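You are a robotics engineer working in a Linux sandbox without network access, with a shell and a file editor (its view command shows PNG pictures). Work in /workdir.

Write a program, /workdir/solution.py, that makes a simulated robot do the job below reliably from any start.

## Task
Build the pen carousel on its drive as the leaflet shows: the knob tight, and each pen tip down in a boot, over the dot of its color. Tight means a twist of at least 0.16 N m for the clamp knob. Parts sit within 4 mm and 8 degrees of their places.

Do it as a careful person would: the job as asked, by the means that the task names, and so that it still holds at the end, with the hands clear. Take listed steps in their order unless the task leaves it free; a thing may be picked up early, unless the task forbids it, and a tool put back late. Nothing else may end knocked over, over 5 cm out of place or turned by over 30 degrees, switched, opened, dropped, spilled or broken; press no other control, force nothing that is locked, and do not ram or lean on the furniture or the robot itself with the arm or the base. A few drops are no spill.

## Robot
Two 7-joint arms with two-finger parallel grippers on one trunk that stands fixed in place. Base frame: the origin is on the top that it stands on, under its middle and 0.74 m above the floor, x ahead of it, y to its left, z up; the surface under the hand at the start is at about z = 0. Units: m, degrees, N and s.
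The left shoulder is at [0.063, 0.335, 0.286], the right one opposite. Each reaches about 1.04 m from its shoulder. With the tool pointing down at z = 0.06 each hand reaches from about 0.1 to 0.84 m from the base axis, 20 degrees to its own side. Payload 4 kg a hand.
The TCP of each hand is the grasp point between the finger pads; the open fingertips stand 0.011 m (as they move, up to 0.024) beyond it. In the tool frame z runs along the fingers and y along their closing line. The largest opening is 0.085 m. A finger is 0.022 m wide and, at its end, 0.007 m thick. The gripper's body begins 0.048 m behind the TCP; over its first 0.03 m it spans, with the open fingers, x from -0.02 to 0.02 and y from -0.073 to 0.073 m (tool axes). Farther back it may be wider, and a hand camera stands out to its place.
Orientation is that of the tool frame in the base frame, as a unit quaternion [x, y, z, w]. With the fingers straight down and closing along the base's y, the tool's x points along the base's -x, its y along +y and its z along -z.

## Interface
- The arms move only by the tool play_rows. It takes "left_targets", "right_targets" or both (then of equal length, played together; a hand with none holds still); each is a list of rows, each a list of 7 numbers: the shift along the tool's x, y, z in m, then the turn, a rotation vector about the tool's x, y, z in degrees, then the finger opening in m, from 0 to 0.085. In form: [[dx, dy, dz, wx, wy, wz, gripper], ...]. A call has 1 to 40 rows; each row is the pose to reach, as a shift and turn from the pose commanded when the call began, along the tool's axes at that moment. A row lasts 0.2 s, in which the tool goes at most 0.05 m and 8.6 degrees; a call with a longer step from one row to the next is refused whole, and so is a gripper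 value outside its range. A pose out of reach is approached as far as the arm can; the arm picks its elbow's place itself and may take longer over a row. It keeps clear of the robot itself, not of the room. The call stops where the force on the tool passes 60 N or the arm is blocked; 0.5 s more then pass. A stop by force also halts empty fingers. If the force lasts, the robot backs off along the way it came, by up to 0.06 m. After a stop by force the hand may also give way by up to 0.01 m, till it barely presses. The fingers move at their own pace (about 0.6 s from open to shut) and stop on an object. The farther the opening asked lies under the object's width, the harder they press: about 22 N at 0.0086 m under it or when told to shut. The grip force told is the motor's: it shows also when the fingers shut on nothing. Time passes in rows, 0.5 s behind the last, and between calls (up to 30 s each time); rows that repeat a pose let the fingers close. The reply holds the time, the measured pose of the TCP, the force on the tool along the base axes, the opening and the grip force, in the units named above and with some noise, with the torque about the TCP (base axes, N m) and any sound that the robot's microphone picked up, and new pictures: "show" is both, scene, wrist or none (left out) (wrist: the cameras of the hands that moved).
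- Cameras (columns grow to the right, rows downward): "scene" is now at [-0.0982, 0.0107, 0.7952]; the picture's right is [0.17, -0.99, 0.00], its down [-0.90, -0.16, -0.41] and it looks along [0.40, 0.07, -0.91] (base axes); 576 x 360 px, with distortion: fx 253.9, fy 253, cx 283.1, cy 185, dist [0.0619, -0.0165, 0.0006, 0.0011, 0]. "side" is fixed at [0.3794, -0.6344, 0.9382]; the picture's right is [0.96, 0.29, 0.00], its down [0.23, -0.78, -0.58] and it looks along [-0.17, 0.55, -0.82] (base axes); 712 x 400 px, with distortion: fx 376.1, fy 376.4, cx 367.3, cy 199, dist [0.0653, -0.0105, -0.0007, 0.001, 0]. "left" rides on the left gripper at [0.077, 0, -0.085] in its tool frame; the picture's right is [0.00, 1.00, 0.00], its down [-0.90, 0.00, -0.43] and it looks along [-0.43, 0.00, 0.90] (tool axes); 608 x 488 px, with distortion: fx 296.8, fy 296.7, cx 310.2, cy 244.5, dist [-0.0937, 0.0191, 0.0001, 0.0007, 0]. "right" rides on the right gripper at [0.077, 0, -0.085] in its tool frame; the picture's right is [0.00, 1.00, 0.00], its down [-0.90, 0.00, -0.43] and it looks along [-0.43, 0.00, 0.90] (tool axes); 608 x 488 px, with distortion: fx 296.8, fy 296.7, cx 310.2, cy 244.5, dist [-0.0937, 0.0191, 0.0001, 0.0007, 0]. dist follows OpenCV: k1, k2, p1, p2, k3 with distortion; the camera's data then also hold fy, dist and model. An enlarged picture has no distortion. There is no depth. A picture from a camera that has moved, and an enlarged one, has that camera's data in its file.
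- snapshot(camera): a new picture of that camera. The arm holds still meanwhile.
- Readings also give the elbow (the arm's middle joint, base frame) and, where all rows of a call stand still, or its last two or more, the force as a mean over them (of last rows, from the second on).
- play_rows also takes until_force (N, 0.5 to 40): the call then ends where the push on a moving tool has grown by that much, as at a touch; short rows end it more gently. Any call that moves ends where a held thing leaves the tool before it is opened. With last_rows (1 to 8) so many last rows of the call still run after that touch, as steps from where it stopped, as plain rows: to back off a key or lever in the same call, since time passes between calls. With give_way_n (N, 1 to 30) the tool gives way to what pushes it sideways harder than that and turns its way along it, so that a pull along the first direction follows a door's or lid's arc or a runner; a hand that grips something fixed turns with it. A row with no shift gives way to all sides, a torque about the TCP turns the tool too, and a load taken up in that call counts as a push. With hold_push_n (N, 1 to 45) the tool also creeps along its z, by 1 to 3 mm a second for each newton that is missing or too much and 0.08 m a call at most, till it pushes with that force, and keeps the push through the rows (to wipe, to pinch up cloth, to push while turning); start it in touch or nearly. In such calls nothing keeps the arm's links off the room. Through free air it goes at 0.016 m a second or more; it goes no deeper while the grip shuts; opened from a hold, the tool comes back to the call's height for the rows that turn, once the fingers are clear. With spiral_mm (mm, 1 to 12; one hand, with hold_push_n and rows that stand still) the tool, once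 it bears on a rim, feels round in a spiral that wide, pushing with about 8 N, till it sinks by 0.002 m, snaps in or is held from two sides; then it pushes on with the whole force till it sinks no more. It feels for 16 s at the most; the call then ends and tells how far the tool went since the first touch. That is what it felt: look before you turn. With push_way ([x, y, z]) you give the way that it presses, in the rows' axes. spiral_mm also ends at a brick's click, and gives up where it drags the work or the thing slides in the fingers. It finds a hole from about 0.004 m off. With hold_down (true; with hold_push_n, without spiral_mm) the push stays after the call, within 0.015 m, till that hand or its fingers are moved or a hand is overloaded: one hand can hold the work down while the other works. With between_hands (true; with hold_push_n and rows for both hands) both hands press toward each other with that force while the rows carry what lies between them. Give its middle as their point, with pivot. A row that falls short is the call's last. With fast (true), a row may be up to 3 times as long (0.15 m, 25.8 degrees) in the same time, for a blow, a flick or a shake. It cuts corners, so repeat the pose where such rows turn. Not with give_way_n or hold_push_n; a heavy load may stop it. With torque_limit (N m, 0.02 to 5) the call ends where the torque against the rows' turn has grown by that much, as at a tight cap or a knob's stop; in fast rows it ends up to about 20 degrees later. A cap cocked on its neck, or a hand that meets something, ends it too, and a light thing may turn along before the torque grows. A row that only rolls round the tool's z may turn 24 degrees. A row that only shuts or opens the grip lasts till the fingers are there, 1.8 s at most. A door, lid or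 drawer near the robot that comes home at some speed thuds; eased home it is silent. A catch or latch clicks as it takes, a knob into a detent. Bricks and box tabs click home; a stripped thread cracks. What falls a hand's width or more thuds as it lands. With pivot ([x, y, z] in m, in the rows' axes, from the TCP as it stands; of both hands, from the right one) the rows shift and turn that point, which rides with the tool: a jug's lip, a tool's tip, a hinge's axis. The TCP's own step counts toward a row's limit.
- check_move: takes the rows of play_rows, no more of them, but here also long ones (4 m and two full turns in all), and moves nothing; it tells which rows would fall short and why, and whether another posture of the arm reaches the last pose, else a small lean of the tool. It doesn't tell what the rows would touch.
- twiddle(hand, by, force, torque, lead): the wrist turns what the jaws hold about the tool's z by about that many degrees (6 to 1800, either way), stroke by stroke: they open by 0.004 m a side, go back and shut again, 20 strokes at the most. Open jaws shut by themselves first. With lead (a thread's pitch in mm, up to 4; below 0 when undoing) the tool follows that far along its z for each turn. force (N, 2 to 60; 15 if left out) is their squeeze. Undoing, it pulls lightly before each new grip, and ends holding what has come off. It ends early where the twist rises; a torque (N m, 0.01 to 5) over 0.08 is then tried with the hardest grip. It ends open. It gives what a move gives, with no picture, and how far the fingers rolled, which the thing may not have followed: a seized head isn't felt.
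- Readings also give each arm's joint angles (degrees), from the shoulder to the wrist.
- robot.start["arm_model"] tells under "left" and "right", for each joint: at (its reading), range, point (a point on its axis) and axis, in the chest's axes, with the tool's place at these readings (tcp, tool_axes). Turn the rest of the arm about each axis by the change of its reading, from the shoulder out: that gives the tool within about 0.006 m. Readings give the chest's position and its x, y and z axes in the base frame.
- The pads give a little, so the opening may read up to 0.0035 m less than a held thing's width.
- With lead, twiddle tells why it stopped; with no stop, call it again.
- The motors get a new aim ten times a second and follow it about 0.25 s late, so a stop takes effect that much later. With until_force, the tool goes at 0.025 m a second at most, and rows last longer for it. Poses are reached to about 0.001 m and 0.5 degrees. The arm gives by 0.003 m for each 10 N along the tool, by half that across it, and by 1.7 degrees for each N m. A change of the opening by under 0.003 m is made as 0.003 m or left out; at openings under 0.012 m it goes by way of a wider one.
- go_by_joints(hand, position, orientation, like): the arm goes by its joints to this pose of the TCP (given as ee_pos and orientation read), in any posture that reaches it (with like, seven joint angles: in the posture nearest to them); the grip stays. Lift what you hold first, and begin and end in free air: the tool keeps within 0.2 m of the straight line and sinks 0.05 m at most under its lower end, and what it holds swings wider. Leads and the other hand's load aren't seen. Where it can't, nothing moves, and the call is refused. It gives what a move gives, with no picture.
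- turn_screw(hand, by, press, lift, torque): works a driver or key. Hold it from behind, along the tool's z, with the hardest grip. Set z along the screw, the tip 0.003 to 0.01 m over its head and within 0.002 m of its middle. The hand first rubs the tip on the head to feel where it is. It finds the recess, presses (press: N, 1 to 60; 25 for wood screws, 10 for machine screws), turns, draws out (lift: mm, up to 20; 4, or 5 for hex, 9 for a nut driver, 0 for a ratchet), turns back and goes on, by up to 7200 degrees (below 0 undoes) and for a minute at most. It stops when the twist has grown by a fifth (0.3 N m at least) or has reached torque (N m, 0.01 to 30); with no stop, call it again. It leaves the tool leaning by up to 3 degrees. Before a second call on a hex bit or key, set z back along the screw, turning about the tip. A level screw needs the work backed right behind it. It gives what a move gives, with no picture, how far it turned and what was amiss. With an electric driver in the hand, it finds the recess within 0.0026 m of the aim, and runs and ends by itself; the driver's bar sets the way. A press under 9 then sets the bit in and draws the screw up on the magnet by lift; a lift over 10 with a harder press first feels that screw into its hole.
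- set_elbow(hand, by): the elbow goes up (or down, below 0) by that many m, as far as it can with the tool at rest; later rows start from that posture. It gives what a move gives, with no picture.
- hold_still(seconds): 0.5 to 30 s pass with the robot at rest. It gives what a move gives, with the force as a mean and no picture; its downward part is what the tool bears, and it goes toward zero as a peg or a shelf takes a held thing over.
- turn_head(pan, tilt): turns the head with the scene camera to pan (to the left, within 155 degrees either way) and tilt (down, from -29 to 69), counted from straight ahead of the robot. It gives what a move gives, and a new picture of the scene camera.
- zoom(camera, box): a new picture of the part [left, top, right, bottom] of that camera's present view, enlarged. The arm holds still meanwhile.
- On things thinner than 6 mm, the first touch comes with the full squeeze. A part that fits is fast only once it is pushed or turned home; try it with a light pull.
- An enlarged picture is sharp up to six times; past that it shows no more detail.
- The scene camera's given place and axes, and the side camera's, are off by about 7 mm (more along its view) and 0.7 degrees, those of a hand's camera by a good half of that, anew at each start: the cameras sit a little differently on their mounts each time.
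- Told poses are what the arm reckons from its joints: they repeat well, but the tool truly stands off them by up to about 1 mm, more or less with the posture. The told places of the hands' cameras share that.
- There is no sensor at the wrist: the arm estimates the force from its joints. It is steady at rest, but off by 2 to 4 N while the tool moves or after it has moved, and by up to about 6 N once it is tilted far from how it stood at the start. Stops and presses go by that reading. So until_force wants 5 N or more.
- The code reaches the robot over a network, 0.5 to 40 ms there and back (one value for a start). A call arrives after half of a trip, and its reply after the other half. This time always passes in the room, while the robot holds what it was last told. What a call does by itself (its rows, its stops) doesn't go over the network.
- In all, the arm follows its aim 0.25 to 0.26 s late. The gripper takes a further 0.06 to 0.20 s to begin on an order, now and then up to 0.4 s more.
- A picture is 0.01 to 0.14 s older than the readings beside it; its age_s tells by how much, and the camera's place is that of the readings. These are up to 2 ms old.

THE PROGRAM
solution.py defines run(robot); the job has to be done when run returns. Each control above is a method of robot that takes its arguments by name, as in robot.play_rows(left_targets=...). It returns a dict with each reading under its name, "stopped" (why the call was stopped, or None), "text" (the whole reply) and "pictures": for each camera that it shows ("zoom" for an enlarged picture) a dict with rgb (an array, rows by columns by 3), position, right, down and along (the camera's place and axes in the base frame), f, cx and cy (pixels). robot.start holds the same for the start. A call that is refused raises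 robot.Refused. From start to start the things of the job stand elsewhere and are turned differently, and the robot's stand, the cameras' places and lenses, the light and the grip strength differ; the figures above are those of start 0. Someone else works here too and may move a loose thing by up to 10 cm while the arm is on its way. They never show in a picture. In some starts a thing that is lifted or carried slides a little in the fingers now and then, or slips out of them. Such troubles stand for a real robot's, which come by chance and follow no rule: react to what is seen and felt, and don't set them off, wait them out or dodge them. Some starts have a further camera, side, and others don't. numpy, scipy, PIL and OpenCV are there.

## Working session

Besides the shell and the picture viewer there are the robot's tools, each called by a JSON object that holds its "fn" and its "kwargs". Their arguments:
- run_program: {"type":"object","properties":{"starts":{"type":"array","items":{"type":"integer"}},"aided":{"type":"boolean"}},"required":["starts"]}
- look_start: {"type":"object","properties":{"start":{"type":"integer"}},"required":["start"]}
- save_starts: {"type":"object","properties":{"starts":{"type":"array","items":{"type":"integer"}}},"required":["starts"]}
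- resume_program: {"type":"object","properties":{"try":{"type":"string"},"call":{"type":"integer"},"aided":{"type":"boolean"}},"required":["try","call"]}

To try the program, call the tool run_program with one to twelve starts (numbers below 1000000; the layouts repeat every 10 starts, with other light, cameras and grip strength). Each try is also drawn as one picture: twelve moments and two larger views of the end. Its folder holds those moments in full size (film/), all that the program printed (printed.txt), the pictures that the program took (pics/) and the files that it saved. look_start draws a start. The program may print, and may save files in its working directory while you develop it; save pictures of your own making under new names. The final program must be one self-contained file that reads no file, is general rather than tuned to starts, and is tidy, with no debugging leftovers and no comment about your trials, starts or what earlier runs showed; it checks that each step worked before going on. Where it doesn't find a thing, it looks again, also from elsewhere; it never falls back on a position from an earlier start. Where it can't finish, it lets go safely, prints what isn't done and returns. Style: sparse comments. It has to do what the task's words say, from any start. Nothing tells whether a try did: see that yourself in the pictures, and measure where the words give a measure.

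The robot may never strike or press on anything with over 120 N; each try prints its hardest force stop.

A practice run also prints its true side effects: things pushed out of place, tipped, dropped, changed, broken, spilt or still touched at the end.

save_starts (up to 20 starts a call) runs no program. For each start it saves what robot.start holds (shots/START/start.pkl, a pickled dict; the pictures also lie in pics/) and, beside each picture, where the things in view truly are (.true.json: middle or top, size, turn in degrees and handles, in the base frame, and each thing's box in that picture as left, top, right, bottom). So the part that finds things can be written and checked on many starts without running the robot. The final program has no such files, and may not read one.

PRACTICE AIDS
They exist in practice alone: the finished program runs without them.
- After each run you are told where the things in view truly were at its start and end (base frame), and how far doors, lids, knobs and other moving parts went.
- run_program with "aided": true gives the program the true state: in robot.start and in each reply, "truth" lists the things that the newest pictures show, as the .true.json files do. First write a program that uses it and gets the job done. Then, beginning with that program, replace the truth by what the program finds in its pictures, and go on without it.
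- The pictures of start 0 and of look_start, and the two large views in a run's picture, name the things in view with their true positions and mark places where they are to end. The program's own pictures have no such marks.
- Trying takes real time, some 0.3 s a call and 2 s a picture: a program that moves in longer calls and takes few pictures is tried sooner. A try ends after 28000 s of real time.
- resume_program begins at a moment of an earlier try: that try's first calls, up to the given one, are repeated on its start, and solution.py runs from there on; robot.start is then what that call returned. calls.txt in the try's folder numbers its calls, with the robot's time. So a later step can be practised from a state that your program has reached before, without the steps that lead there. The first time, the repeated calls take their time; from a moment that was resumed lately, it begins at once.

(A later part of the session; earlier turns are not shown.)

```bash
cd /workdir && cat src/f_survey.py src/g_plan.py
```

```text
RACK_TOP, RACK_HALF, WOOD = 0.034, (0.0897, 0.0422), np.array([0.66, -0.75, 0, 0])


def find_rack(views):
    """The wooden rack as a block, or None."""
    points = GRID + RACK_TOP * UP
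    shown = sum(view.at(np.ones_like(view.wood), points) for view in views)
    wood = (sum(view.at(view.wood, points) for view in views) / np.maximum(shown, 1)).astype(np.float32)
    offsets, best = patch(0, 0.12, CELL), (0.5, None)
    for yaw in range(0, 180, 5):
        beyond = outside(block((0, 0), 0, 0, RACK_HALF, yaw), offsets)
        inner, outer = beyond <= 0, (beyond > 0.004) & (beyond < 0.02)
        score = cv2.filter2D(wood, -1, (inner / inner.sum() - 2 * outer / outer.sum()).astype(np.float32))
        if score.max() > best[0]:
            best = score.max(), (points[np.unravel_index(score.argmax(), score.shape)], rot("z", yaw))
    if best[1] is None:
        return None
    centre, frame = best[1]
    corners = np.array([[1, 1, 0], [-1, 1, 0], [-1, -1, 0], [1, -1, 0], [1, 1, 0]]) * [*RACK_HALF, 0] @ frame.T + centre
    border = np.vstack([np.linspace(a, b, 42)[1:-1] for a, b in zip(corners, corners[1:])])
    ways = np.repeat(unit(np.diff(corners, axis=0)), 40, 0)
    view = min(views, key=lambda v: np.abs(v.pixel(border) - np.array(v.rgb.shape[1::-1]) / 2).max() + 1000 * apart(v.place, centre))
    p, axes, _ = fit_edges([(view, view.cover())], lambda _, p, axes: (p + border @ axes.T, ways @ axes.T), np.eye(3)[:2], [UP],
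                           centre, (0.006, 0.004, 0.002))
    return block(p + axes @ centre, RACK_TOP, 0, RACK_HALF, bearing((axes @ frame)[:, 0]))


def tabs(centre, way, reach):
    """The low tabs, with their screws, that hold a fixture down."""
    places = [at_height(centre, 0) + side * reach * heading(way) for side in (-1, 1)]
    return [b for p in places for b in (block(p, 0.003, 0, (0.011, 0.011), way), block(p, 0.006, 0.0045))]


def hull(prism):
    return np.vstack([rim(prism, z) for z in np.linspace(0, min(prism[6], 0.3), 4)])


class Lookout:
    """Keeps the room's account up to date from the hands' cameras."""

    def __init__(self, robot):
        self.robot, self.room = robot, Room()
        self.arms = left, right = [Arm(robot, name, self.room) for name in ("left", "right")]
        left.other, right.other = right, left
        mast_and_back = block((-0.3, 0), 0.9, 0.05, (0.3, 0))
        self.room.posts = [block(arm.shoulder, 0.33, 0.048) for arm in self.arms] + [mast_and_back]
        self.drive = self.flats = None
        self.busy, self.searches = left, 0

    def park(self, arm):
        place = np.array([0.36, 0.33 if arm.side > 0 else -0.45, 0.4])
        if np.linalg.norm(arm.p - place) > 0.01:
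            if not arm.go_to([(place, tool_axes(0))]):
                raise Trouble("the %s arm can't get out of the way" % arm.name)
            arm.at_rest = arm.bulk()

    def use(self, arm):
        self.busy = arm.other
        self.park(arm.other)
        self.busy = arm

    def sweep(self, arm, shift):
        """Pictures of the arm's half of the table."""
        self.use(arm)
        views = []
        for turn, y in enumerate((0.32, 0.08) if arm.side > 0 else (-0.42, -0.15)):
            for x, tilt in ((0.43, 0), (0.29, 0), (0.17, 10))[::1 - 2 * turn]:
                if arm.go_to([(np.array([x + shift, y - shift * arm.side, 0.34]), tool_axes(0, tilt))]):
                    views.append(arm.zoom([124, 0, 484, 290]))
        return views

    def survey(self):
        views = []
        for arm in self.arms[::-1]:
            for shift in (0, 0.04, -0.04):
                own = self.sweep(arm, shift)
                if self.learn_drive(arm, own):
                    break
            else:
                raise Trouble("the drive's dots don't show")
            views += own
        self.map_room(views)

    def learn_drive(self, arm, views):
        """Looks at the drive from three sides; False if it doesn't show well."""
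        score, rough = max((spot_drive(view) for view in views), key=lambda spot: spot[0], default=(0, None))
        rough = rough if self.drive is None else self.drive
        if score < 0.35 and self.drive is None:
            return False
        self.room.to_unknown = np.maximum(self.room.to_unknown, 0.21 - np.linalg.norm(GRID[..., :2] - rough[:2], axis=-1))
        self.room.fixtures = [block(rough, 0.105, 0.02)]
        close = []
        for spin, z in ((-100, 0.16), (0, 0.19), (100, 0.17)):
            frames = [tool_axes(bearing(rough[:3] - arm.shoulder) + (spin + more) * arm.side) for more in (-10, 10)]
            if arm.go_to([(at_height(rough, z) - 0.03 * axes[:, 0], axes) for axes in frames]):
                close.append(arm.look(rough[:3], 0.1))
        return self.adjust(arm, views, close, rough)

    def adjust(self, arm, views, close, rough):
        """Sets the arm's camera mount and colours, and its offset from the arm that saw the drive first."""
        drive, mount, dots, error = calibrate(views + close, rough)
        print("cal", arm.name, drive, mount, len(dots), round(error, 2))  # DEV
        if len(dots) < 18 or error > 0.6 or len({dot[0] for dot in dots}) < 8:
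            return False
        self.drive = drive if self.drive is None else self.drive
        arm.mount, arm.offset, arm.palette = mount, drive[:3] - self.drive[:3], Palette(views, dots)
        arm.p = arm.p - arm.offset
        for view in views:
            view.place = view.place - arm.offset
            arm.palette.read(view)
        return True

    def map_room(self, views):
        """Enters the fixtures, the free ground and the parts."""
        room, drive = self.room, self.drive
        round_plate = at_height(drive, 0) + 0.09 * heading(drive[3] + 45 * np.arange(8) + np.array([[-4], [0], [4]]))
        bare = np.max([view.at(view.mat, round_plate) for view in views], 0).sum(0)
        self.flats = drive[3] + 45 * np.argmax(bare[:4] + bare[4:])
        room.fixtures = [block(drive, DRIVE_TOP, 0.005, (0.0735, 0.0735), self.flats),
                         block(drive, 0.09, 0, (0.006, 0.006), self.flats), block(drive, 0.102, 0.003)]
        room.fixtures += tabs(drive, self.flats + 90, 0.0895)
        room.rack = find_rack(views)
        if room.rack:
            room.fixtures += [room.rack] + tabs(room.rack, room.rack[2], 0.1005)
        found = pick_out([part for view in views for part in self.candidates(view)])
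        free = sum(view.at(view.mat, GRID) > 0.6 for view in views) > 0
        for prism in room.fixtures + [b for part in found if part.score > 0.72 for b in part.blocks()]:
            free |= outside(prism, GRID) < 0.02
        free = ndimage.binary_opening(free, iterations=2)
        room.wall = max(0.5, float(np.median(np.where(free, GRID[..., 1], 0).max(1)[100:150])) - 0.02)
        free |= GRID[..., 0] < 0.12
        labels, _ = ndimage.label(~free)
        free |= np.bincount(labels.ravel())[labels] * CELL ** 2 < 0.003
        room.to_unknown, room.unknown_top = ndimage.distance_transform_edt(free) * CELL, 0.3
        self.take_stock(found)

    def sight(self, view, skip=None):
        """A view with its cover by all known things but one."""
        solids = [hull(prism) for prism in self.room.posts]
        solids += [rim(b, z) for b in self.room.fixtures for z in np.arange(b[6], min(b[6], 0.025) - 1e-6, -0.004)]
        return view, view.cover(solids + [s for part in self.room.parts if part is not skip for s in part.solids()])

    def detect(self, sight, kinds=SHAPES):
        return detect(*sight, self.room.posts + [b for b in self.room.fixtures if b[6] > 0.02], kinds)

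    def candidates(self, view):
        sight = self.sight(view)
        parts = [refine([sight], part) for part in self.detect(sight)]
        for part in parts:
            part.score = (part.score + part.support) / 2 + 0.01 * math.log(view.focal / view.depth(part.p) / 1000)
            if part.kind == "pen":
                part.unlike = unlike_dots([sight], part)
        return parts

    def take_stock(self, found):
        """Keeps the likeliest of these parts, as many as the kit has, and gives each pen its dot."""
        found = sorted((part for part in found if part.score > 0.55 and self.room.free_radius(part.middle) > 0.008),
                       key=lambda part: -part.score)
        for kind in TINTS:
            self.room.parts += [part for part in found if part.kind == kind][:8 if kind == "boot" else 1]
        pens = [part for part in found if part.kind == "pen"]
        cost = np.reshape([np.minimum(pen.unlike, 1.5) - 3 * pen.score for pen in pens], (-1, 8))
        for i, dot in zip(*linear_sum_assignment(cost)):
            if pens[i].unlike[dot] < 1.2:
                pens[i].dot = int(dot)
                self.room.parts.append(pens[i])

    def track(self, view, part):
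        """Corrects a loose part's place from a close view; False if it doesn't lie there like that."""
        sights, stands = [self.sight(view, part)], abs(part.axes[2, 2]) > 0.9
        guesses = [part, part.flipped()] if part.kind == "pen" and not stands else [part]
        found = max((refine(sights, guess) for guess in guesses), key=lambda fit: fit.support)
        print("   track", part.kind, (found.middle - part.middle) * 1000, round(found.support, 2), "flipped" * bool(found.axes[:, 2] @ part.axes[:, 2] < 0), "open %.2f" % openness(sights, found) * (part.kind == "boot"))  # DEV
        if found.support < 0.57 or apart(found.middle, part.middle) > 0.006:
            return False
        if part.kind == "boot" and stands and openness(sights, found) < 0:
            return False
        part.p, part.axes = found.p, found.axes
        return True

    def check_colour(self, sights, pen):
        """Trades the pen's dot with another loose pen's if it clearly has that one's colour."""
        unlike = unlike_dots(sights, pen)
        others = [part for part in self.room.parts if part.kind == "pen" and not part.fitted]
        like = min(others, key=lambda other: unlike[other.dot])
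        print("   colour", pen.dot, unlike.round(2))  # DEV
        if unlike[like.dot] < unlike[pen.dot] - 0.25:
            pen.dot, like.dot = like.dot, pen.dot
            raise Trouble("the pen has another colour than it seemed")

    def likeness(self, view, part):
        """How far each pixel has the part's colour, where no known thing of that colour explains it."""
        room, dots = self.room, tint_of(chroma(60 * view.dots), view.dots.mean(1))
        own, *tints = [dots[p.dot] if p.kind == "pen" else TINTS[p.kind] for p in [part] + room.parts]
        things = [(tint, other.solids()) for tint, other in zip(tints, room.parts)]
        things += [(tint, [place + DOT_RADIUS * ROUND]) for tint, place in zip(dots, dot_places(self.drive))]
        things += [(TINTS["guide"], [hull(prism) for prism in room.fixtures if prism is not room.rack])]
        things += [(tint, [hull(room.rack)]) for tint in (TINTS["knob"], WOOD) if room.rack]
        known = view.cover([hull(prism) for prism in room.posts] + [s for tint, solids in things if tint @ own > 0.6 for s in solids])
        known = ndimage.maximum_filter(known, int(view.focal / 100) | 3) > -1
        return np.where(known, UNSURE, ndimage.binary_fill_holes((view.tint @ own > 0.75) & ~known)).astype(np.float32)

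    def spots(self, views, part):
        """Where the views show unexplained patches of the part's colour and size."""
        spots = []
        for view in views:
            patches = cv2.morphologyEx((self.likeness(view, part) > 0.5).astype(np.uint8), cv2.MORPH_OPEN, np.ones((4, 4)))
            _, _, sizes, middles = cv2.connectedComponentsWithStats(patches)
            for area, spot in zip(sizes[1:, cv2.CC_STAT_AREA], view.ground(middles[1:], 0.01)):
                share = area * (view.depth(spot) / view.focal / part.radius) ** 2 / math.pi
                spots += [spot] if 0.25 < share < 5 and self.room.free_radius(spot) > 0.004 else []
        return spots

    def overview(self, place):
        for arm in (self.busy, self.busy.other):
            self.use(arm)
            frames = tool_axes(bearing(place - arm.shoulder) + np.arange(-135, 136, 45))
            if arm.go_to([(at_height(place, 0.28), axes) for axes in frames]):
                return [arm.zoom([124, 0, 484, 290])]
        return []

    def circle(self, spot):
        """Close views of a spot from two or three sides."""
        for arm in (self.busy, self.busy.other):
            self.use(arm)
            way, views = bearing(spot - arm.shoulder), []
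            for spin in np.array([120, 0, -120]) * (1 if wrap(bearing(arm.axes[:, 0]) - way) > 0 else -1):
                for tilt in (15, 0, -15):
                    if arm.go_to([(spot - 0.16 * axes[:, 2], axes) for axes in tool_axes(way + spin + np.array([-12, 12]), tilt)]):
                        views.append(arm.look(spot, 0.075))
                        break
            if len(views) > 1:
                return views
        return []

    def hunt(self, part, spot):
        """Enters the part if it lies near the spot, in whatever way."""
        sights = [self.sight(view) for view in self.circle(spot)]
        print("hunt", part.kind, part.dot, spot, len(sights))  # DEV
        guesses = [guess for sight in sights[:2] for guess in self.detect(sight, [part.kind])]
        found = sights and locate(sights, [self.likeness(view, part) for view, _ in sights], part, spot, guesses)
        if found:
            found.dot = part.dot
            self.room.parts.append(found)
        return bool(found)

    def find(self, kind, dot, place):
        """Looks for a missing part round a place, on the drive and all over the mat; False if it shows nowhere."""
        part, tried = Part(kind, place, np.eye(3), dot), []
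        shift = (0.0, 0.04, -0.04)[self.searches % 3]
        self.searches += 1
        for arm in (None, self.busy, self.busy.other):
            spots = self.spots(self.sweep(arm, shift) if arm else self.overview(place), part)
            spots = sorted(spots, key=lambda spot: apart(spot, place))
            on_drive = [at_height(self.drive, 0.04)] * (apart(place, self.drive) < 0.15)
            for spot in spots[:3] + on_drive + spots[3:8] * bool(arm):
                if all(apart(spot, other) > 0.025 for other in tried):
                    tried.append(spot)
                    if self.hunt(part, spot):
                        return True
        return False


Seat = namedtuple("Seat", "kind dot")
Plan = namedtuple("Plan", "cost arm part p axes q width opening")
# A part's width where it is held, the fingertips' height on it, its seat's height, and from how high it may fall in.
Fit = namedtuple("Fit", "width hold seat fall")
FITS = {"wheel": Fit(0.028, 0.011, 0.029, 0.003), "boot": Fit(0.016, 0.011, 0.0335, 0.003),
        "sleeve": Fit(0.025, 0.006, 0.053, 0.025), "guide": Fit(0.028, 0.009, 0.07, 0.003),
        "knob": Fit(0.0292, 0.013, 0.0975, 0.0025), "pen": Fit(0.012, 0.044, 0.042, 0.014)}
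# Lean toward the cap, the fingertips' distance from the nib, width and drawback for a lying pen.
PEN_HOLDS = [(57, 0.0405, 0.012, 0), (45, 0.0435, 0.012, 0.1), (35, 0.047, 0.012, 0.4), (20, 0.048, 0.012, 0.2),
             (0, 0.0485, 0.012, 0.2), (0, 0.021, 0.012, 0.1), (-20, 0.0215, 0.012, 0.1), (-40, 0.024, 0.012, 0.2),
             (-57, 0.028, 0.012, 0.3), (0, COLLAR, 0.0164, 0), (25, COLLAR, 0.0164, 0.1), (-25, COLLAR, 0.0164, 0.1),
             (0, 0.058, 0.012, 0.8), (0, 0.011, 0.012, 0.8), (-30, 0.014, 0.012, 0.8), (0, 0.0, 0.006, 2.0)]
BACK_OFF, CARRY, HOVER = 0.085, 0.07, 0.125


def tip_height(tilt):
    """The middle of the fingertips over the ground, with their lower corner just clear of it."""
    return 0.0015 + 0.011 * math.sin(math.radians(abs(tilt)))


def standing_holds(part):
    fit, inverted = FITS[part.kind], part.axes[2, 2] < 0
    stand = part.flipped() if inverted else part
    for tilt in (-45, 45) if inverted else (0, -15, 15, -30, 30):
        tip = stand.along(max(part.height / 2 if inverted else fit.hold, tip_height(tilt)))
        for axes in stand.axes @ tool_axes(np.arange(0, 360, 15), tilt):
            yield tip, axes, fit.width, abs(tilt) / 25


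def lying_holds(part):
    fit, way = FITS[part.kind], bearing(part.axes[:, 2])
    lowest = max(np.vstack(part.solids())[:, 2].min(), 0)
    options = PEN_HOLDS if part.kind == "pen" else [(lean, 0.62 * part.height, fit.width, drawback) for lean, drawback in
                                                    ((45, 0), (35, 0.2), (55, 0.2), (20, 1), (0, 1), (-30, 1.2))]
    for lean, distance, width, drawback in options:
        on_axis = part.along(distance)
        ground = max(lowest, on_axis[2] - part.radius - 0.003)
        heights = [(ground + max(tip_height(lean), part.radius - 0.007), 0)] + [(on_axis[2] - 0.002, 1)] * (lean == 0)
        for z, risk in heights:
            yield at_height(on_axis, z), tool_axes(way + 180, -lean), width, drawback + risk
            yield at_height(on_axis, z), tool_axes(way, lean), width, drawback + risk + 0.2
    # Along the axis: a pen by the rim of its collar with the fingertips on its barrel, the others by their ends.
    depths, width = ([-0.0056], 0.003) if part.kind == "pen" else ([0.003, -0.002], part.height)
    for axes in tool_axes(way + np.array([[-90], [90]]), np.arange(-45, 46, 15)).reshape(-1, 3, 3):
        for depth, aside in itertools.product(depths, (0, -0.005, 0.005)):
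            tip = part.middle + depth * axes[:, 2] + aside * axes[:, 0]
            yield tip, axes, width, 1.6 + abs(axes[2, 0]) + 60 * (abs(aside) - depth)


def holds(part):
    """Ways to take a resting part: the middle of the fingertips, tool axes, width and drawback."""
    return list(standing_holds(part) if abs(part.axes[2, 2]) > 0.77 else lying_holds(part))


class Planner(Lookout):
    """Chooses arms, grips and postures."""

    def carrier(self):
        """The wheel or guide that went onto the spindle last."""
        return next((part for part in self.room.parts[::-1] if part.fitted and part.large), None)

    def seated(self, seat, spin=0.0, rise=0.0):
        carrier = self.carrier()
        centre = carrier.p if carrier else self.drive[:3]
        if seat.dot is not None:
            play = wrap(bearing(carrier.axes[:, 0]) - self.flats, 45)
            centre = centre + 0.042 * heading(self.drive[3] + play + 45 * seat.dot)
        return Part(seat.kind, at_height(centre, FITS[seat.kind].seat + rise), rot("z", self.flats + spin), seat.dot)

    def rate(self, arm, p, axes, opening, rise, skip=None):
        """The cost of working at each of these poses, and the postures backed off from it, at it and risen."""
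        back = p - BACK_OFF * axes[..., 2]
        path = np.stack([back, p, p + rise * UP, (back + p + 0.035 * UP) / 2], 1)
        balls = posed(hand_balls(opening), path[:, [0, 1, 3]], axes[:, None])
        gap = self.room.gaps(balls, skip).min((1, 2))
        lowest = (balls[:, 1, :, 2] - balls[:, 1, :, 3] * np.where(balls[:, 1, :, 3] > 0.01, 1.2, 0.7)).min(1)
        cost, q = np.full(len(p), np.inf), np.zeros((len(p), 3, 7))
        free = np.flatnonzero((gap > 0.001) & (lowest > 0))
        if len(free):
            q[free], merit = arm.posture(path[free, :3], axes[free, None])
            cramped = 2.5 * np.maximum(1 - gap[free] / 0.008, 0) ** 2 + 0.3 * np.maximum(1 - gap[free] / 0.02, 0)
            across = 4 * np.maximum(-arm.side * p[free, 1] - 0.12, 0)
            shunned = sum(np.abs(q[free, 1] - failed).max(1) < 25 for failed in arm.failed)
            cost[free] = np.where(merit > 0, cramped + across + shunned + 1.5 * (1 - merit) ** 2, np.inf)
        return cost, q

    def grips(self, part, arms):
        """Plans to take a part, the cheapest first."""
        options, plans = holds(part), []
        for width in {option[2] for option in options}:
            tips, axes, _, drawback = map(np.array, zip(*(option for option in options if option[2] == width)))
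            p = tips - fingertip(width) * axes[..., 2]
            for arm in arms:
                for room, risk in ((0.012, 0), (0.007, 0.25), (0.004, 0.7)):
                    cost, q = self.rate(arm, p, axes, width + room, CARRY, part)
                    cost += drawback + risk + np.abs(q[:, 0] - arm.q).max(1) / 200 + 0.2 * (arm is not self.busy)
                    plans += [Plan(cost[i], arm, part, p[i], axes[i], q[i], width, width + room)
                              for i in np.flatnonzero(np.isfinite(cost))]
        return sorted(plans, key=lambda plan: plan.cost)

    def placing(self, arm, load, seat, width, q_now, skip=None):
        """The cheapest plan to seat a part that lies like load in the tool frame, or None."""
        targets = [self.seated(seat, spin, min(FITS[seat.kind].fall / 4, 0.003))
                   for spin in np.arange(0, 360, 90 if load.large else 15)]
        axes = np.array([target.axes @ load.axes.T for target in targets])
        if axes[0, 2, 2] > -0.5 or abs(axes[0, 2, 1]) > 0.3:
            return None
        p = targets[0].p - axes @ load.p
        cost, q = self.rate(arm, p, axes, width + 0.005, HOVER - targets[0].p[2], skip)
        cost += np.abs(q[:, 2] - q_now).max(1) / 200
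        i = cost.argmin()
        return Plan(cost[i], arm, targets[i], p[i], axes[i], q[i], width, width + 0.005) if np.isfinite(cost[i]) else None

    def plan_grip(self, part, seat, arms, detour=4.0):
        """The best grip, counting the way into the seat or else a detour by the mat; None if there is none."""
        best = None
        for plan in self.grips(part, arms):
            if best and plan.cost > best.cost - 0.2:
                break
            onward = seat and self.placing(plan.arm, part.within(plan.p, plan.axes), seat, plan.width, plan.q[2], part)
            cost = plan.cost + (onward.cost if onward else detour * bool(seat))
            if not best or cost < best.cost:
                best = plan._replace(cost=cost)
        return best

    def laying(self, arm, load, seat, width):
        """A plan to put the load on a free spot of the mat, so that it can be taken well from there; or None."""
        tilts = np.arange(-60, 61)
        rise = (tool_axes(0, tilts) @ load.axes[:, 2])[:, 2]
        stands = load.kind != "pen" and rise.max() > 0.99
        frames = tool_axes(np.arange(0, 360, 30), tilts[rise.argmax() if stands else (np.abs(rise) + np.abs(tilts) / 300).argmin()])
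        hand = hand_balls(width + 0.008)
        height = max(0.0007 - (np.vstack(load.solids()) @ frames[0, 2]).min(), (1.25 * hand[:, 3] - hand[:, :3] @ frames[0, 2]).max())
        spots = patch(np.array([0.33, 0, 0.02]), 0.48, 0.03).reshape(-1, 3)
        spots = spots[np.abs(spots[:, 0] - 0.33) < 0.2]
        room = self.room.gaps(np.column_stack([spots, np.zeros(len(spots)) + 0.05])) + 0.05
        effort = np.linalg.norm(spots - arm.p, axis=1) / 2 + np.abs(np.linalg.norm(spots - arm.shoulder, axis=1) - 0.48) - 8 * room
        plans = []
        for count, spot in enumerate(spots[np.argsort(effort + 9 * (room < 0.04))[:60:2]]):
            if count > 5 and len(plans) > 12:
                break
            p = (spot - frames @ load.middle) * [1, 1, 0] + height * UP
            cost, q = self.rate(arm, p, frames, width + 0.008, CARRY)
            cost += np.abs(q[:, 2] - arm.q).max(1) / 200
            plans += [Plan(cost[i], arm, load.moved(p[i], frames[i]), p[i], frames[i], q[i], width, width + 0.008)
                      for i in np.flatnonzero(np.isfinite(cost))]
        best = None
        for plan in sorted(plans, key=lambda plan: plan.cost)[:30 if seat and load.kind == "pen" else 1]:
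            again = seat and self.plan_grip(plan.part, seat, self.arms)
            cost = plan.cost + (again.cost if again else 6)
            best = plan._replace(cost=cost) if not best or cost < best.cost else best
            if cost < 3.5:
                break
        return best
```

```bash
cd /workdir && cat src/h_job.py
```

```text
# The pens of the leaflet's last two steps, as their dots' colours relative to the mat.
PEN_STEPS = [{"orange": (2.9, 0.93, 0.14), "purple": (0.8, 0.21, 1.66), "blue": (0.11, 0.5, 2.0), "green": (0.17, 1.16, 0.4)},
             {"yellow": (3.3, 2.6, 0.48), "brown": (0.74, 0.3, 0.14), "red": (2.1, 0.24, 0.22), "black": (0.17, 0.2, 0.24)}]
KNOB_DOWN, KNOB_TORQUE = 0.09, 0.3


class Builder(Planner):
    def __init__(self, robot):
        super().__init__(robot)
        self.steps = [[Seat("wheel", None)], [Seat("boot", dot) for dot in range(8)]]
        self.steps += [[Seat(kind, None)] for kind in ("sleeve", "guide", "knob")]
        self.names, self.lost, self.tight = {}, [], False

    def add_pen_steps(self):
        names = [name for step in PEN_STEPS for name in step]
        colours = [colour for step in PEN_STEPS for colour in step.values()]
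        dots = linear_sum_assignment([mismatch(colour, self.busy.palette.dots) for colour in colours])[1]
        pens = [Seat("pen", int(dot)) for dot in dots]
        self.names = {seat: name + " pen" for seat, name in zip(pens, names)}
        self.steps += [pens[:4], pens[4:]]

    def name(self, thing):
        return self.names.get((thing.kind, thing.dot), thing.kind)

    def loose(self):
        return [part for part in self.room.parts if not part.fitted]

    def empty(self, seats):
        filled = [(part.kind, part.dot) for part in self.room.parts if part.fitted]
        return [seat for seat in seats if seat not in filled]

    def matching(self, seat):
        return [part for part in self.loose() if part.kind == seat.kind and (part.kind != "pen" or part.dot == seat.dot)]

    def sits(self, part, seat):
        seated = self.seated(seat)
        off = part.along(part.height) - seated.along(part.height)
        return math.hypot(*off[:2]) < 0.0022 and abs(off[2]) < 0.002 and part.axes[2, 2] > 0.992

    def lose(self, part):
        self.room.parts.remove(part)
        self.lost.append((part.kind, part.dot, part.middle))

    def choose(self, seats):
        """A plan, and its seat if any: first for what has fallen onto the drive, else for the handiest part."""
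        pairs = [(part, seat) for seat in (seats[:1] if seats[0].kind == "boot" else seats) for part in self.matching(seat)]
        strays = [part for part in self.loose() if apart(part.middle, self.drive) < 0.07]
        if strays:
            pairs = [(part, dict(pairs).get(part) if len(strays) == 1 else None) for part in strays]
        if not pairs:
            self.lost.append((*seats[0], self.drive[:3]))
            raise Trouble("the %s isn't in sight" % self.name(seats[0]))
        plans = []
        for part, seat in sorted(pairs, key=lambda pair: -pair[0].p[1] * self.busy.side):
            plan = self.plan_grip(part, seat, self.arms)
            plans += [(plan, seat)] if plan else []
            if plan and plan.cost < 2.5:
                break
        if plans:
            return min(plans, key=lambda pair: pair[0].cost)
        stuck = pairs[0][0]
        others = [part for part in self.room.parts if 0 < apart(part.middle, stuck.middle) < 0.07
                  and (not part.fitted or part.kind == seats[0].kind)]
        for part in sorted(others, key=lambda part: apart(part.middle, stuck.middle)):
            plan = self.plan_grip(part, None, self.arms)
            if plan:
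                return plan, None
        self.lose(stuck)
        raise Trouble("the fingers have no room at the " + self.name(stuck))

    def approach(self, plan, seat):
        """Goes near the part and looks at it; gives the plan for the part as it lies now."""
        part = plan.part
        for _ in range(4):
            arm = plan.arm
            self.use(arm)
            arm.travel(plan.p - BACK_OFF * plan.axes[:, 2], plan.axes, plan.q[0])
            view = arm.look(part.middle, 0.07 if part.large else 0.05)
            if not self.track(view, part):
                self.lose(part)
                raise Trouble("the %s isn't where it was" % self.name(part))
            if part.kind == "pen" and not part.fitted:
                self.check_colour([self.sight(view, part)], part)
            for other in self.loose():
                if other is not part and apart(other.middle, part.middle) < 0.04:
                    self.track(view, other)
            plan = self.plan_grip(part, seat, [arm]) or self.plan_grip(part, seat, [arm.other])
            if not plan:
                break
            if plan.arm is arm and np.abs(plan.q[0] - arm.q).max() < 12:
                return plan
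        raise Trouble("there is no good grip on the " + self.name(part))

    def way_out(self, part):
        """The level shift that draws a part out from under the rack."""
        rack, points = self.room.rack, np.vstack(part.solids())
        if not rack or part.middle[2] > RACK_TOP or outside(rack, points).min() > 0:
            return np.zeros(3)
        centre, way = at_height(rack, 0), heading(rack[2] + 90)
        way = way * np.sign((part.middle - centre) @ way)
        return way * min(RACK_HALF[1] + 0.004 - ((points - centre) @ way).min(), 0.05)

    def take(self, plan):
        arm, part = plan.arm, plan.part
        print("take", part.kind, part.dot, arm.name, "cost %.1f" % plan.cost, part.middle, plan.width, plan.opening, round(math.degrees(math.asin(plan.axes[2, 0]))))  # DEV
        arm.move(plan.p + 0.035 * UP, plan.axes, opening=plan.opening)
        if arm.stopped or arm.lower(plan.p) > 0.0025:
            arm.shun(plan)
            raise Trouble("the fingers met something at the " + self.name(part))
        arm.grip(max(plan.width - (0.004 if part.kind == "boot" else 0.008), 0))
        if arm.stopped or arm.squeeze < 2 or not max(plan.width - 0.0045, 0.001) < arm.width < plan.width + 0.006:
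            arm.shun(plan)
            raise Trouble("the fingers didn't get the " + self.name(part))
        self.room.parts.remove(part)
        arm.load = part.within(arm.p, arm.axes)
        arm.load.fitted = False
        if abs(arm.load.axes[1, 2]) < 0.5:
            arm.load.p[1] -= arm.load.along(FITS[part.kind].hold)[1]
        out = self.way_out(part)
        for shift, step in [(out + 0.002 * UP, 0.008)] * bool(out.any()) + [(out + CARRY * UP, 0.015)]:
            arm.move(plan.p + shift, step=step)
            arm.check_load()

    def look_at_load(self, arm):
        """Corrects how the load sits in the fingers; False if it has slid too far to tell."""
        part = arm.load.moved(arm.p, arm.axes)
        if part.kind == "boot":
            part.shape = part.shape * [1, 1, 1, 0.88, 1, 0.88]
        view = arm.look(part.middle, 0.06 if part.large else 0.035)
        sights, ray, closing = [(view, view.cover())], unit(part.middle - view.place), arm.axes[:, 1]
        across = np.cross(closing, ray)
        turns = [part.axes[:, 2]] * part.large + [ray] * (part.kind == "pen")
        found = fit_part(sights, part, [closing, across], turns)
        pitched = fit_part(sights, found, [closing, across], [closing] + turns, reaches=(0.002, 0.001, 0.0007, 0.0005))
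        print("   load", part.kind, arm.axes.T @ (found.middle - part.middle) * 1000, "%.2f" % found.support, Rotation.from_matrix(part.axes @ pitched.axes.T).as_rotvec(degrees=True) @ arm.axes, "%.2f" % pitched.support)  # DEV
        if part.kind == "pen":
            whole = fit_part(sights, pitched, np.eye(3), [closing, ray], reaches=(0.001, 0.0007, 0.0005, 0.0005))
            print("      pen", arm.axes.T @ (whole.middle - part.middle) * 1000, Rotation.from_matrix(part.axes @ whole.axes.T).as_rotvec(degrees=True) @ arm.axes, "%.2f" % whole.support)  # DEV
            found = whole if whole.support > 0.78 else found
            steady = found.support > 0.5
        else:
            slid = (found.middle - part.middle) @ across
            steady = found.support > 0.3 and abs(slid) < 0.0015 and pitched.axes[:, 2] @ part.axes[:, 2] > 0.992
            found.p -= slid * across
        if steady:
            arm.load = Part(part.kind, found.p, found.axes, part.dot).within(arm.p, arm.axes)
        return steady

    def look_at_carrier(self, arm):
        """Corrects the pose of the wheel or guide, which have some play on the spindle."""
        carrier = self.carrier()
        if carrier:
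            sights = [self.sight(arm.look(carrier.middle, 0.065), carrier)]
            found = fit_part(sights, carrier, np.eye(3)[:2], [UP], reaches=(0.0025, 0.001, 0.0007))
            play = wrap(bearing(found.axes[:, 0]) - self.flats, 45)
            print("   carrier", (found.p - self.drive[:3])[:2] * 1000, "%.1f %.2f" % (play, found.support))  # DEV
            if found.support > 0.5 and apart(found.p, self.drive) < 0.0025 and abs(play) < 4:
                carrier.p, carrier.axes = found.p, found.axes

    def deliver(self, arm, seat, width):
        """Puts the load into its seat; False if it doesn't go in as it is held."""
        plan, misses = self.placing(arm, arm.load, seat, width, arm.q), 0
        for attempt in range(5):
            if not plan or misses > 1:
                break
            if attempt == 0 or np.abs(plan.q[2] - arm.q).max() > 12:
                arm.travel(plan.p + (HOVER - plan.part.p[2]) * UP, plan.axes, plan.q[2])
            if not self.look_at_load(arm):
                break
            self.look_at_carrier(arm)
            plan = self.placing(arm, arm.load, seat, width, arm.q)
            if not plan or np.abs(plan.q[2] - arm.q).max() > 12:
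                continue
            above = plan.p + (HOVER - plan.part.p[2]) * UP
            arm.move(above, plan.axes)
            arm.check_load()
            fall = arm.lower(plan.p) + plan.part.p[2] - FITS[seat.kind].seat
            print("   seat", seat, "fall %.1f" % (fall * 1000), "cost %.1f" % plan.cost, (arm.p - plan.p) * 1000)  # DEV
            if arm.squeeze < 2:
                raise Trouble("the %s slipped out" % self.name(seat))
            if fall < FITS[seat.kind].fall:
                self.release(plan)
                self.confirm(arm, plan.part)
                return True
            misses += 1
            arm.move(above, step=0.015)
            arm.check_load()
        return False

    def release(self, plan):
        arm = plan.arm
        arm.grip(plan.opening)
        arm.load = None
        self.room.parts.append(plan.part)
        arm.move(arm.aim[0] + 0.035 * UP, step=0.015)
        arm.move(plan.p - BACK_OFF * plan.axes[:, 2])

    def confirm(self, arm, part):
        """Counts a part that was just let go as fitted, if it shows in its seat."""
        part.p[2] = FITS[part.kind].seat
        sights = [self.sight(arm.look(part.middle, 0.07 if part.large else 0.035), part)]
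        found = fit_part(sights, part, np.eye(3)[:2], [UP] * part.large)
        print("   confirm", part.kind, (found.middle - part.middle) * 1000, round(found.support, 2))  # DEV
        if found.support < 0.5 or apart(found.middle, part.middle) > 0.0018:
            self.lose(part)
            raise Trouble("the %s doesn't seem to sit right" % self.name(part))
        part.p, part.axes, part.fitted = found.p, found.axes, True

    def review(self, kind):
        """Looks at the carousel from all sides; False if a part of that kind doesn't sit in its seat."""
        views, good = self.circle(at_height(self.drive, 0.05)), True
        for part in [part for part in self.room.parts if part.kind == kind and part.fitted]:
            found = fit_part([self.sight(view, part) for view in views], part, np.eye(3))
            print("   review", kind, part.dot, (found.middle - self.seated(Seat(kind, part.dot)).middle) * 1000, round(found.support, 2))  # DEV
            if found.support < 0.45 or not self.sits(found, Seat(kind, part.dot)):
                self.lose(part)
                good = False
        return good

    def set_down(self, arm, seat):
        plan = self.laying(arm, arm.load, seat, arm.width)
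        if not plan:
            raise Trouble("there is no free spot for the " + self.name(arm.load))
        print("lay", plan.part.middle, "cost %.1f" % plan.cost)  # DEV
        arm.travel(plan.p + CARRY * UP, plan.axes, plan.q[2])
        arm.lower(plan.p)
        self.release(plan)
        plan.part.p[2] -= np.vstack(plan.part.solids())[:, 2].min()

    def tighten(self):
        """Screws the knob down, with the arm whose elbow has room to swing."""
        arm, knob = self.arms[1], next(part for part in self.room.parts if part.kind == "knob")
        self.use(arm)
        p = knob.along(0.011 + fingertip(0.03))
        arm.grip(0.042)
        if not arm.go_to([(p + 0.04 * UP, axes) for axes in tool_axes(bearing(p - arm.shoulder) + np.array([30, 60]))]):
            raise Trouble("the knob is out of reach")
        if arm.lower(p) > 0.002:
            raise Trouble("the fingers met something at the knob")
        rises = 0
        for _ in range(8):
            arm.read(self.robot.twiddle(hand=arm.name, by=900, force=15, torque=KNOB_TORQUE, lead=1))
            arm.aim = arm.p, arm.axes
            rises = rises + 1 if "rose to the torque" in (arm.stopped or "") else 0
            if rises == 2:
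                break
        arm.move(arm.p + 0.05 * UP, opening=0.042)
        knob.p[2] = KNOB_DOWN
        found = fit_part([self.sight(view, knob) for view in self.circle(at_height(self.drive, 0.08))], knob, np.eye(3))
        print("   knob", found.p, round(found.support, 2), rises)  # DEV
        self.tight = rises == 2 and found.support > 0.45 and abs(found.p[2] - KNOB_DOWN) < 0.002
        if not self.tight:
            knob.p[2] = (KNOB_DOWN + FITS["knob"].seat) / 2
            raise Trouble("the knob isn't down and tight")

    def free_hand(self):
        """After a setback: lifts the hand clear, and puts down what it still holds."""
        arm = self.busy
        if arm.load is None or arm.squeeze < 2 or arm.width < 0.001:
            if arm.load is not None:
                self.lost.append((arm.load.kind, arm.load.dot, arm.load.moved(arm.p, arm.axes).middle))
            arm.load = None
            if arm.squeeze > 1 or arm.opening < 0.012:
                arm.grip(arm.width + 0.006)
        if arm.p[2] < 0.15:
            arm.move(at_height(arm.p, 0.16), step=0.02)
        if arm.load is not None:
            arm.check_load()
            self.set_down(arm, None)

    def advance(self, step):
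        """One try to get on with a step; True once it is done and checked."""
        while self.lost:
            self.find(*self.lost[0])
            del self.lost[0]
        for seat in self.empty(step):
            for part in self.matching(seat):
                if self.sits(part, seat):
                    part.fitted, part.dot = True, seat.dot
        if self.empty(step):
            plan, seat = self.choose(self.empty(step))
            plan = self.approach(plan, seat)
            self.take(plan)
            if not (seat and self.deliver(plan.arm, seat, plan.width)):
                self.set_down(plan.arm, seat)
            return False
        if step[0].kind == "knob":
            self.tighten()
        return len(step) == 1 or self.review(step[0].kind)

    def carry_out(self, step):
        trouble = None
        for _ in range(10 + 4 * len(step)):
            try:
                if trouble:
                    self.free_hand()
                trouble = None
                if self.advance(step):
                    return
            except Trouble as setback:
                print("TROUBLE", setback)  # DEV
                trouble = setback
        raise trouble or Trouble("the %s doesn't go in" % step[0].kind)

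    def build(self):
        for arm in self.arms:
            self.park(arm)
        self.survey()
        self.add_pen_steps()
        for step in self.steps:
            lacking = [seat for i, seat in enumerate(step) if len(self.matching(seat)) <= i * (seat.kind == "boot")]
            self.lost += [(*seat, self.drive[:3]) for seat in lacking]
        for step in self.steps[:-1] + [self.steps[-2] + self.steps[-1]]:
            self.carry_out(step)
        self.park(self.busy)
```

```bash
cd /workdir && cat x7.py x9.py x10.py z7.py sim.py lg.py tr.sh; ./mk.sh; ls runs | tail -30
```

```text
from lg import *
from sim import Fake
from x3 import mosaic
def world(run,k,cls=None):
    L=load(run); job=(cls or Lookout)(Fake(k%10)); V=[]
    for arm in job.arms: job.park(arm)
    for arm in job.arms[::-1]:
        W=[view(l) for l in L[:18] if l['hand']==arm.name]
        rough=job.drive if job.drive is not None else max(map(spot_drive,W[:6]),key=lambda t:t[0])[1]
        assert job.adjust(arm,W[:6],W[6:],rough); V+=W[:6]
    job.map_room(V)
    return L,V,job
def picture(job,V):
    im=bgr(mosaic(V,x0=-.1),.8); px=lambda s:(np.c_[.44-s[:,1],.6-s[:,0]]/.0012).astype(np.int32)
    for p in job.room.parts:
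        for s in p.solids(): cv2.polylines(im,[cv2.convexHull(px(s))],True,(0,255,255))
        cv2.putText(im,'%s %.2f'%(p.kind[:2] if p.dot is None else 'pu or br ye bk re gr bl'.split()[p.dot],p.score),(int((.44-p.p[1])/.0012)+12,int((.6-p.p[0])/.0012)),0,.4,(255,255,255))
    for b in job.room.fixtures+job.room.posts: cv2.polylines(im,[cv2.convexHull(px(rim(b,0)))],True,(255,0,255))
    for u in px(GRID[job.room.to_unknown==0][::3]): cv2.circle(im,tuple(u.tolist()),1,(0,0,255),-1)
    return im
if __name__=='__main__':
    ims=[]
    for k in map(int,sys.argv[1:]):
        t=time.time(); L,V,job=world(f'012_start{k}',k); P=job.room.parts
        print(k,round(time.time()-t),round(job.room.wall,2),round(job.flats),{n:sum(p.kind==n for p in P) for n in SHAPES},' '.join('%d:%.2f/%.2f'%(p.dot,p.unlike[p.dot],np.delete(p.unlike,p.dot).min()) for p in sorted((p for p in P if p.kind=='pen'),key=lambda p:p.dot)))
        if k==30: print(job.arms[0].palette.dots)
        ims.append(picture(job,V))
        r=job.room; pickle.dump(dict(fixtures=r.fixtures,wall=r.wall,to_unknown=r.to_unknown,drive=job.drive,flats=job.flats,dots=job.arms[0].palette.dots,parts=[(p.kind,p.p,p.axes,p.dot) for p in P]),open(f'v/room{k%10}.pkl','wb'))
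    mont(ims[:4],'v/a.png',2)
# offline planner check over saved rooms
from lg import *
from sim import Fake
def setup(k,cls):
    job=cls(Fake(k)); 
    for arm in job.arms: job.park(arm)
    d=pickle.load(open(f'v/room{k}.pkl','rb')); r=job.room
    r.fixtures,r.wall,r.to_unknown,r.unknown_top=d['fixtures'],d['wall'],d['to_unknown'],.3; job.drive,job.flats=d['drive'],d['flats']
    r.parts=[]; r.rack=next(b for b in r.fixtures if b[6]==RACK_TOP)
    if r.fixtures[1][6]>.1: r.fixtures[1:2]=[block(job.drive, 0.09, 0, (0.006, 0.006), job.flats), block(job.drive, 0.102, 0.003)]
    for kind,p,axes,dot in d['parts']:
        x=Part(kind,p,axes); x.dot=dot; r.parts.append(x)
    return job
def tilt(a): return np.degrees(np.arctan2(a[2,0],-a[2,2]))
SEATS=[Seat('wheel',None)]+[Seat('boot',k) for k in range(8)]+[Seat(n,None) for n in('sleeve','guide','knob')]+[Seat('pen',k) for k in(1,0,7,6,3,2,5,4)]
if __name__=='__main__':
  for k in map(int,sys.argv[1:]):
    job=setup(k,Planner); print('layout',k)
    for seat in SEATS:
        t=time.time()
        part=next(p for p in job.room.parts if p.kind==seat.kind and not p.fitted and (p.kind!='pen' or p.dot==seat.dot))
        plan=job.plan_grip(part,seat,job.arms); s='NONE'
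        if plan:
            load=part.moved(-plan.axes.T@plan.p,plan.axes.T); on=job.placing(plan.arm,load,seat,plan.width,plan.q[2],part)
            s='%s c%.1f t%.0f w%.0f o%.0f'%(plan.arm.name[0],plan.cost,tilt(plan.axes),plan.width*1e3,plan.opening*1e3)
            if on: s+=' -> c%.1f az%.0f t%.0f'%(on.cost,wrap(bearing(on.axes[:,0])-45*(seat.dot or 0)),tilt(on.axes))
            else:
                job.room.parts.remove(part); plan.arm.p,plan.arm.q,keep=plan.p+CARRY*UP,plan.q[2],(plan.arm.p,plan.arm.q)
                lay=job.laying(plan.arm,load,seat,plan.width); plan.arm.p,plan.arm.q=keep; job.room.parts.append(part)
                s+=' RELAY '+('c%.1f %s'%(lay.cost,lay.part.middle.round(2)) if lay else 'NONE')
        if seat.kind!='boot' or not plan or plan.cost>2 or seat.dot==0: print('  ',seat.kind,seat.dot,part.middle[:2].round(2),s,'%.1fs'%(time.time()-t))
        job.room.parts.remove(part); x=job.seated(seat); x.fitted=True; x.dot=seat.dot; job.room.parts.append(x)
# whole job on the kinematic stand-in
from x9 import *
import types
class Dry(Builder):
    def survey(s): pass
    def track(s,view,part): return True
    def check_colour(s,*a): pass
    def sight(s,*a): pass
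    def look_at_load(s,arm): return True
    def look_at_carrier(s,arm): pass
    def confirm(s,arm,part): part.p[2]=FITS[part.kind].seat; part.fitted=True
    def review(s,kind): return len(s.circle(at_height(s.drive,.05)))==3
    def tighten(s): next(p for p in s.room.parts if p.kind=='knob').p[2]=.09
Arm.look=Arm.zoom=lambda *a:None
for k in map(int,sys.argv[1:]):
    job=setup(k,Dry); job.robot.arms={a.name:a for a in job.arms}; t=time.time()
    for a in job.arms: a.palette=types.SimpleNamespace(dots=pickle.load(open(f'v/room{k}.pkl','rb'))['dots'])
    try: job.build()
    except Trouble as e: print('FAILED',e)
    print('layout',k,'calls',job.robot.n,'clock',round(job.robot.o['clock']),'cpu',round(time.time()-t))
from x9 import *
job=setup(7,Builder); job.robot.arms={a.name:a for a in job.arms}; job.room.parts=[p for p in job.room.parts if p.kind=='pen']
for seat in SEATS[:12]:
    x=job.seated(seat); x.fitted=True; job.room.parts.append(x)
part=next(p for p in job.room.parts if p.kind=='pen' and p.dot==0); plan=job.plan_grip(part,None,job.arms); arm=plan.arm
arm.travel(plan.p-BACK_OFF*plan.axes[:,2],plan.axes,plan.q[0]); print(plan.q.round())
job.take(plan); print(arm.q.round(),arm.p)
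lay=job.laying(arm,arm.load,None,arm.width); print(lay.q.round(),lay.p)
q=np.linspace(arm.q,lay.q[2],12); g=arm.all_gaps(q); print(g.min(1),g.argmin(1),g.shape); print(arm.kinematics.forward(q)[2])
W=arm.waypoints(lay.q[2]); print(len(W),arm.all_gaps(W).min(1).round(3),[int(arm.passable(arm.q,w)) for w in W],[int(arm.passable(w,lay.q[2])) for w in W])
# kinematic stand-in for the robot, to test planning offline
import pickle, numpy as np
from scipy.spatial.transform import Rotation
class Fake:
    class Refused(Exception): pass
    def __init__(s,k):
        s.start=pickle.load(open(f'/workdir/shots/{k}/start.pkl','rb')); s.o=dict(s.start); s.n=0; s.arms={}
    def go_by_joints(s,hand,position,orientation,like):
        o=s.o=dict(s.o); o['clock']+=np.abs(np.array(like)-o[hand+'_joint angles']).max()/20+.5
        o[hand+'_ee_pos']=position; o[hand+'_orientation']=orientation; o[hand+'_joint angles']=like; s.n+=1; o['stopped']=None
        return o
    def play_rows(s,left_targets=None,right_targets=None,**kw):
        hand='left' if left_targets else 'right'; rows=np.array(left_targets or right_targets); o=s.o=dict(s.o); s.n+=1
        d=np.diff(np.vstack([np.zeros(7),rows]),axis=0); assert np.linalg.norm(d[:,:3],axis=1).max()<=.05 and np.linalg.norm(d[:,3:6],axis=1).max()<=8.6 and len(rows)<=40 and 0<=rows[-1,6]<=.085
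        R=Rotation.from_quat(o[hand+'_orientation']); p=np.array(o[hand+'_ee_pos'])+R.apply(rows[-1,:3]); R=R*Rotation.from_rotvec(rows[-1,3:6],degrees=True)
        q,room=s.arms[hand].kinematics.inverse(p+np.zeros((37,1)),R.as_matrix(),np.linspace(-90,90,37)); i=np.abs(q-o[hand+'_joint angles']).max(1).argmin()
        if room[i].min()<0: print('   !! joint limit',q[i].round())
        w=rows[-1,6]; 
        if abs(w-o[hand+'_width'])>1e-6 and not (o[hand+'_finger_force']>2 and w<o[hand+'_width']):
            shut=w<o[hand+'_width']-.004 and np.abs(rows[-1,:3]).max()<1e-6
            o[hand+'_finger_force']=20 if shut else 0; o[hand+'_width']=w+(.002 if shut and (abs(w-.012)<1e-5 or w==0) else .008 if shut else 0)
        o[hand+'_ee_pos']=p.tolist(); o[hand+'_orientation']=R.as_quat().tolist(); o[hand+'_joint angles']=q[i].tolist(); o['clock']+=.2*len(rows)+.5; o['stopped']=None
        return o
    def twiddle(s,**kw):
        o=s.o=dict(s.o); o['stopped']='the twist at the wrist rose'; o['text']='fingers rolled: 2.0'; return o
import pickle,glob,time,sys
from mont import mont
exec(''.join(open(f).read() for f in sorted(glob.glob('/workdir/src/*.py'))))
np.set_printoptions(precision=4,suppress=True,linewidth=200)
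def load(run):
    L=pickle.load(open(f'/workdir/runs/{run}/log.pkl','rb'))
    for l in L: l['pic']['rgb']=cv2.imdecode(l['pic']['rgb'],1)
    return L
def view(l,mount=np.zeros(6),offset=np.zeros(3)):
    r=l['read']; ax=Rotation.from_quat(r['orientation']).as_matrix()
    return View(l['pic'],offset,mount,posed(hand_balls(min(r['width'],.085)),np.array(r['ee_pos'])-offset,ax))
def bgr(x,g=1.0): 
    x=x['pic']['rgb'] if isinstance(x,dict) else x.rgb if hasattr(x,'rgb') else x
    return np.ascontiguousarray((255*(np.clip(x,0,255)/255.)**g).astype(np.uint8)[:,:,::-1])
import re
def cals(run):
    out={}; first=None
    for l in open(f'/workdir/runs/{run}/trace.txt'):
        if l.startswith('## cal '):
            a=[np.array(x.split(),float) for x in re.findall(r'\[([^\]]*)\]',l)]
            first=a[0] if first is None else first
            out[l.split()[2]]=(a[1],a[0][:3]-first[:3])
    return out,first
def tagged(run,tag):
    T=open(f'/workdir/runs/{run}/trace.txt').read().split('\n'); out=[]; last=None; take=None
    for l in T:
        if re.match(r'\d+ zoom',l): last=int(l.split('#')[-1])
        if l.startswith('## take'): take=l.split()
        if l.startswith('##') and l[2:].split()[0]==tag: out.append((last,take,l))
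    return out
def pose(l,offset=0):
    r=l['read']; return np.array(r['ee_pos'])-offset,Rotation.from_quat(r['orientation']).as_matrix()
def draw(im,v,part,col=(0,255,255)):
    for u in v.pixel(edges(v,part)[0]): cv2.circle(im,tuple(np.round(u).astype(int).tolist()),1,col,-1)
    return im
#!/bin/bash
# tr.sh RUN from to : trace lines of these calls
awk -v a=$2 -v b=$3 '/^[0-9]+ /{n=$1} n>=a && n<=b' runs/$1/trace.txt | sed -e 's/; the commanded pose is now the measured one//' -e "s/{'until_force': 10}/UF/" -e 's/  */ /g' | cut -c1-${4:-230}
004_start3
005_start3
006_start3
007_start3
008_start3
009_start3
010_start3
011_start20
011_start21
011_start22
011_start23
011_start24
011_start25
011_start26
011_start27
011_start28
011_start29
012_start30
012_start31
012_start32
012_start35
012_start36
012_start37
012_start39
013_start43
013_start46
013_start48
014_start43
014_start46
014_start48
```

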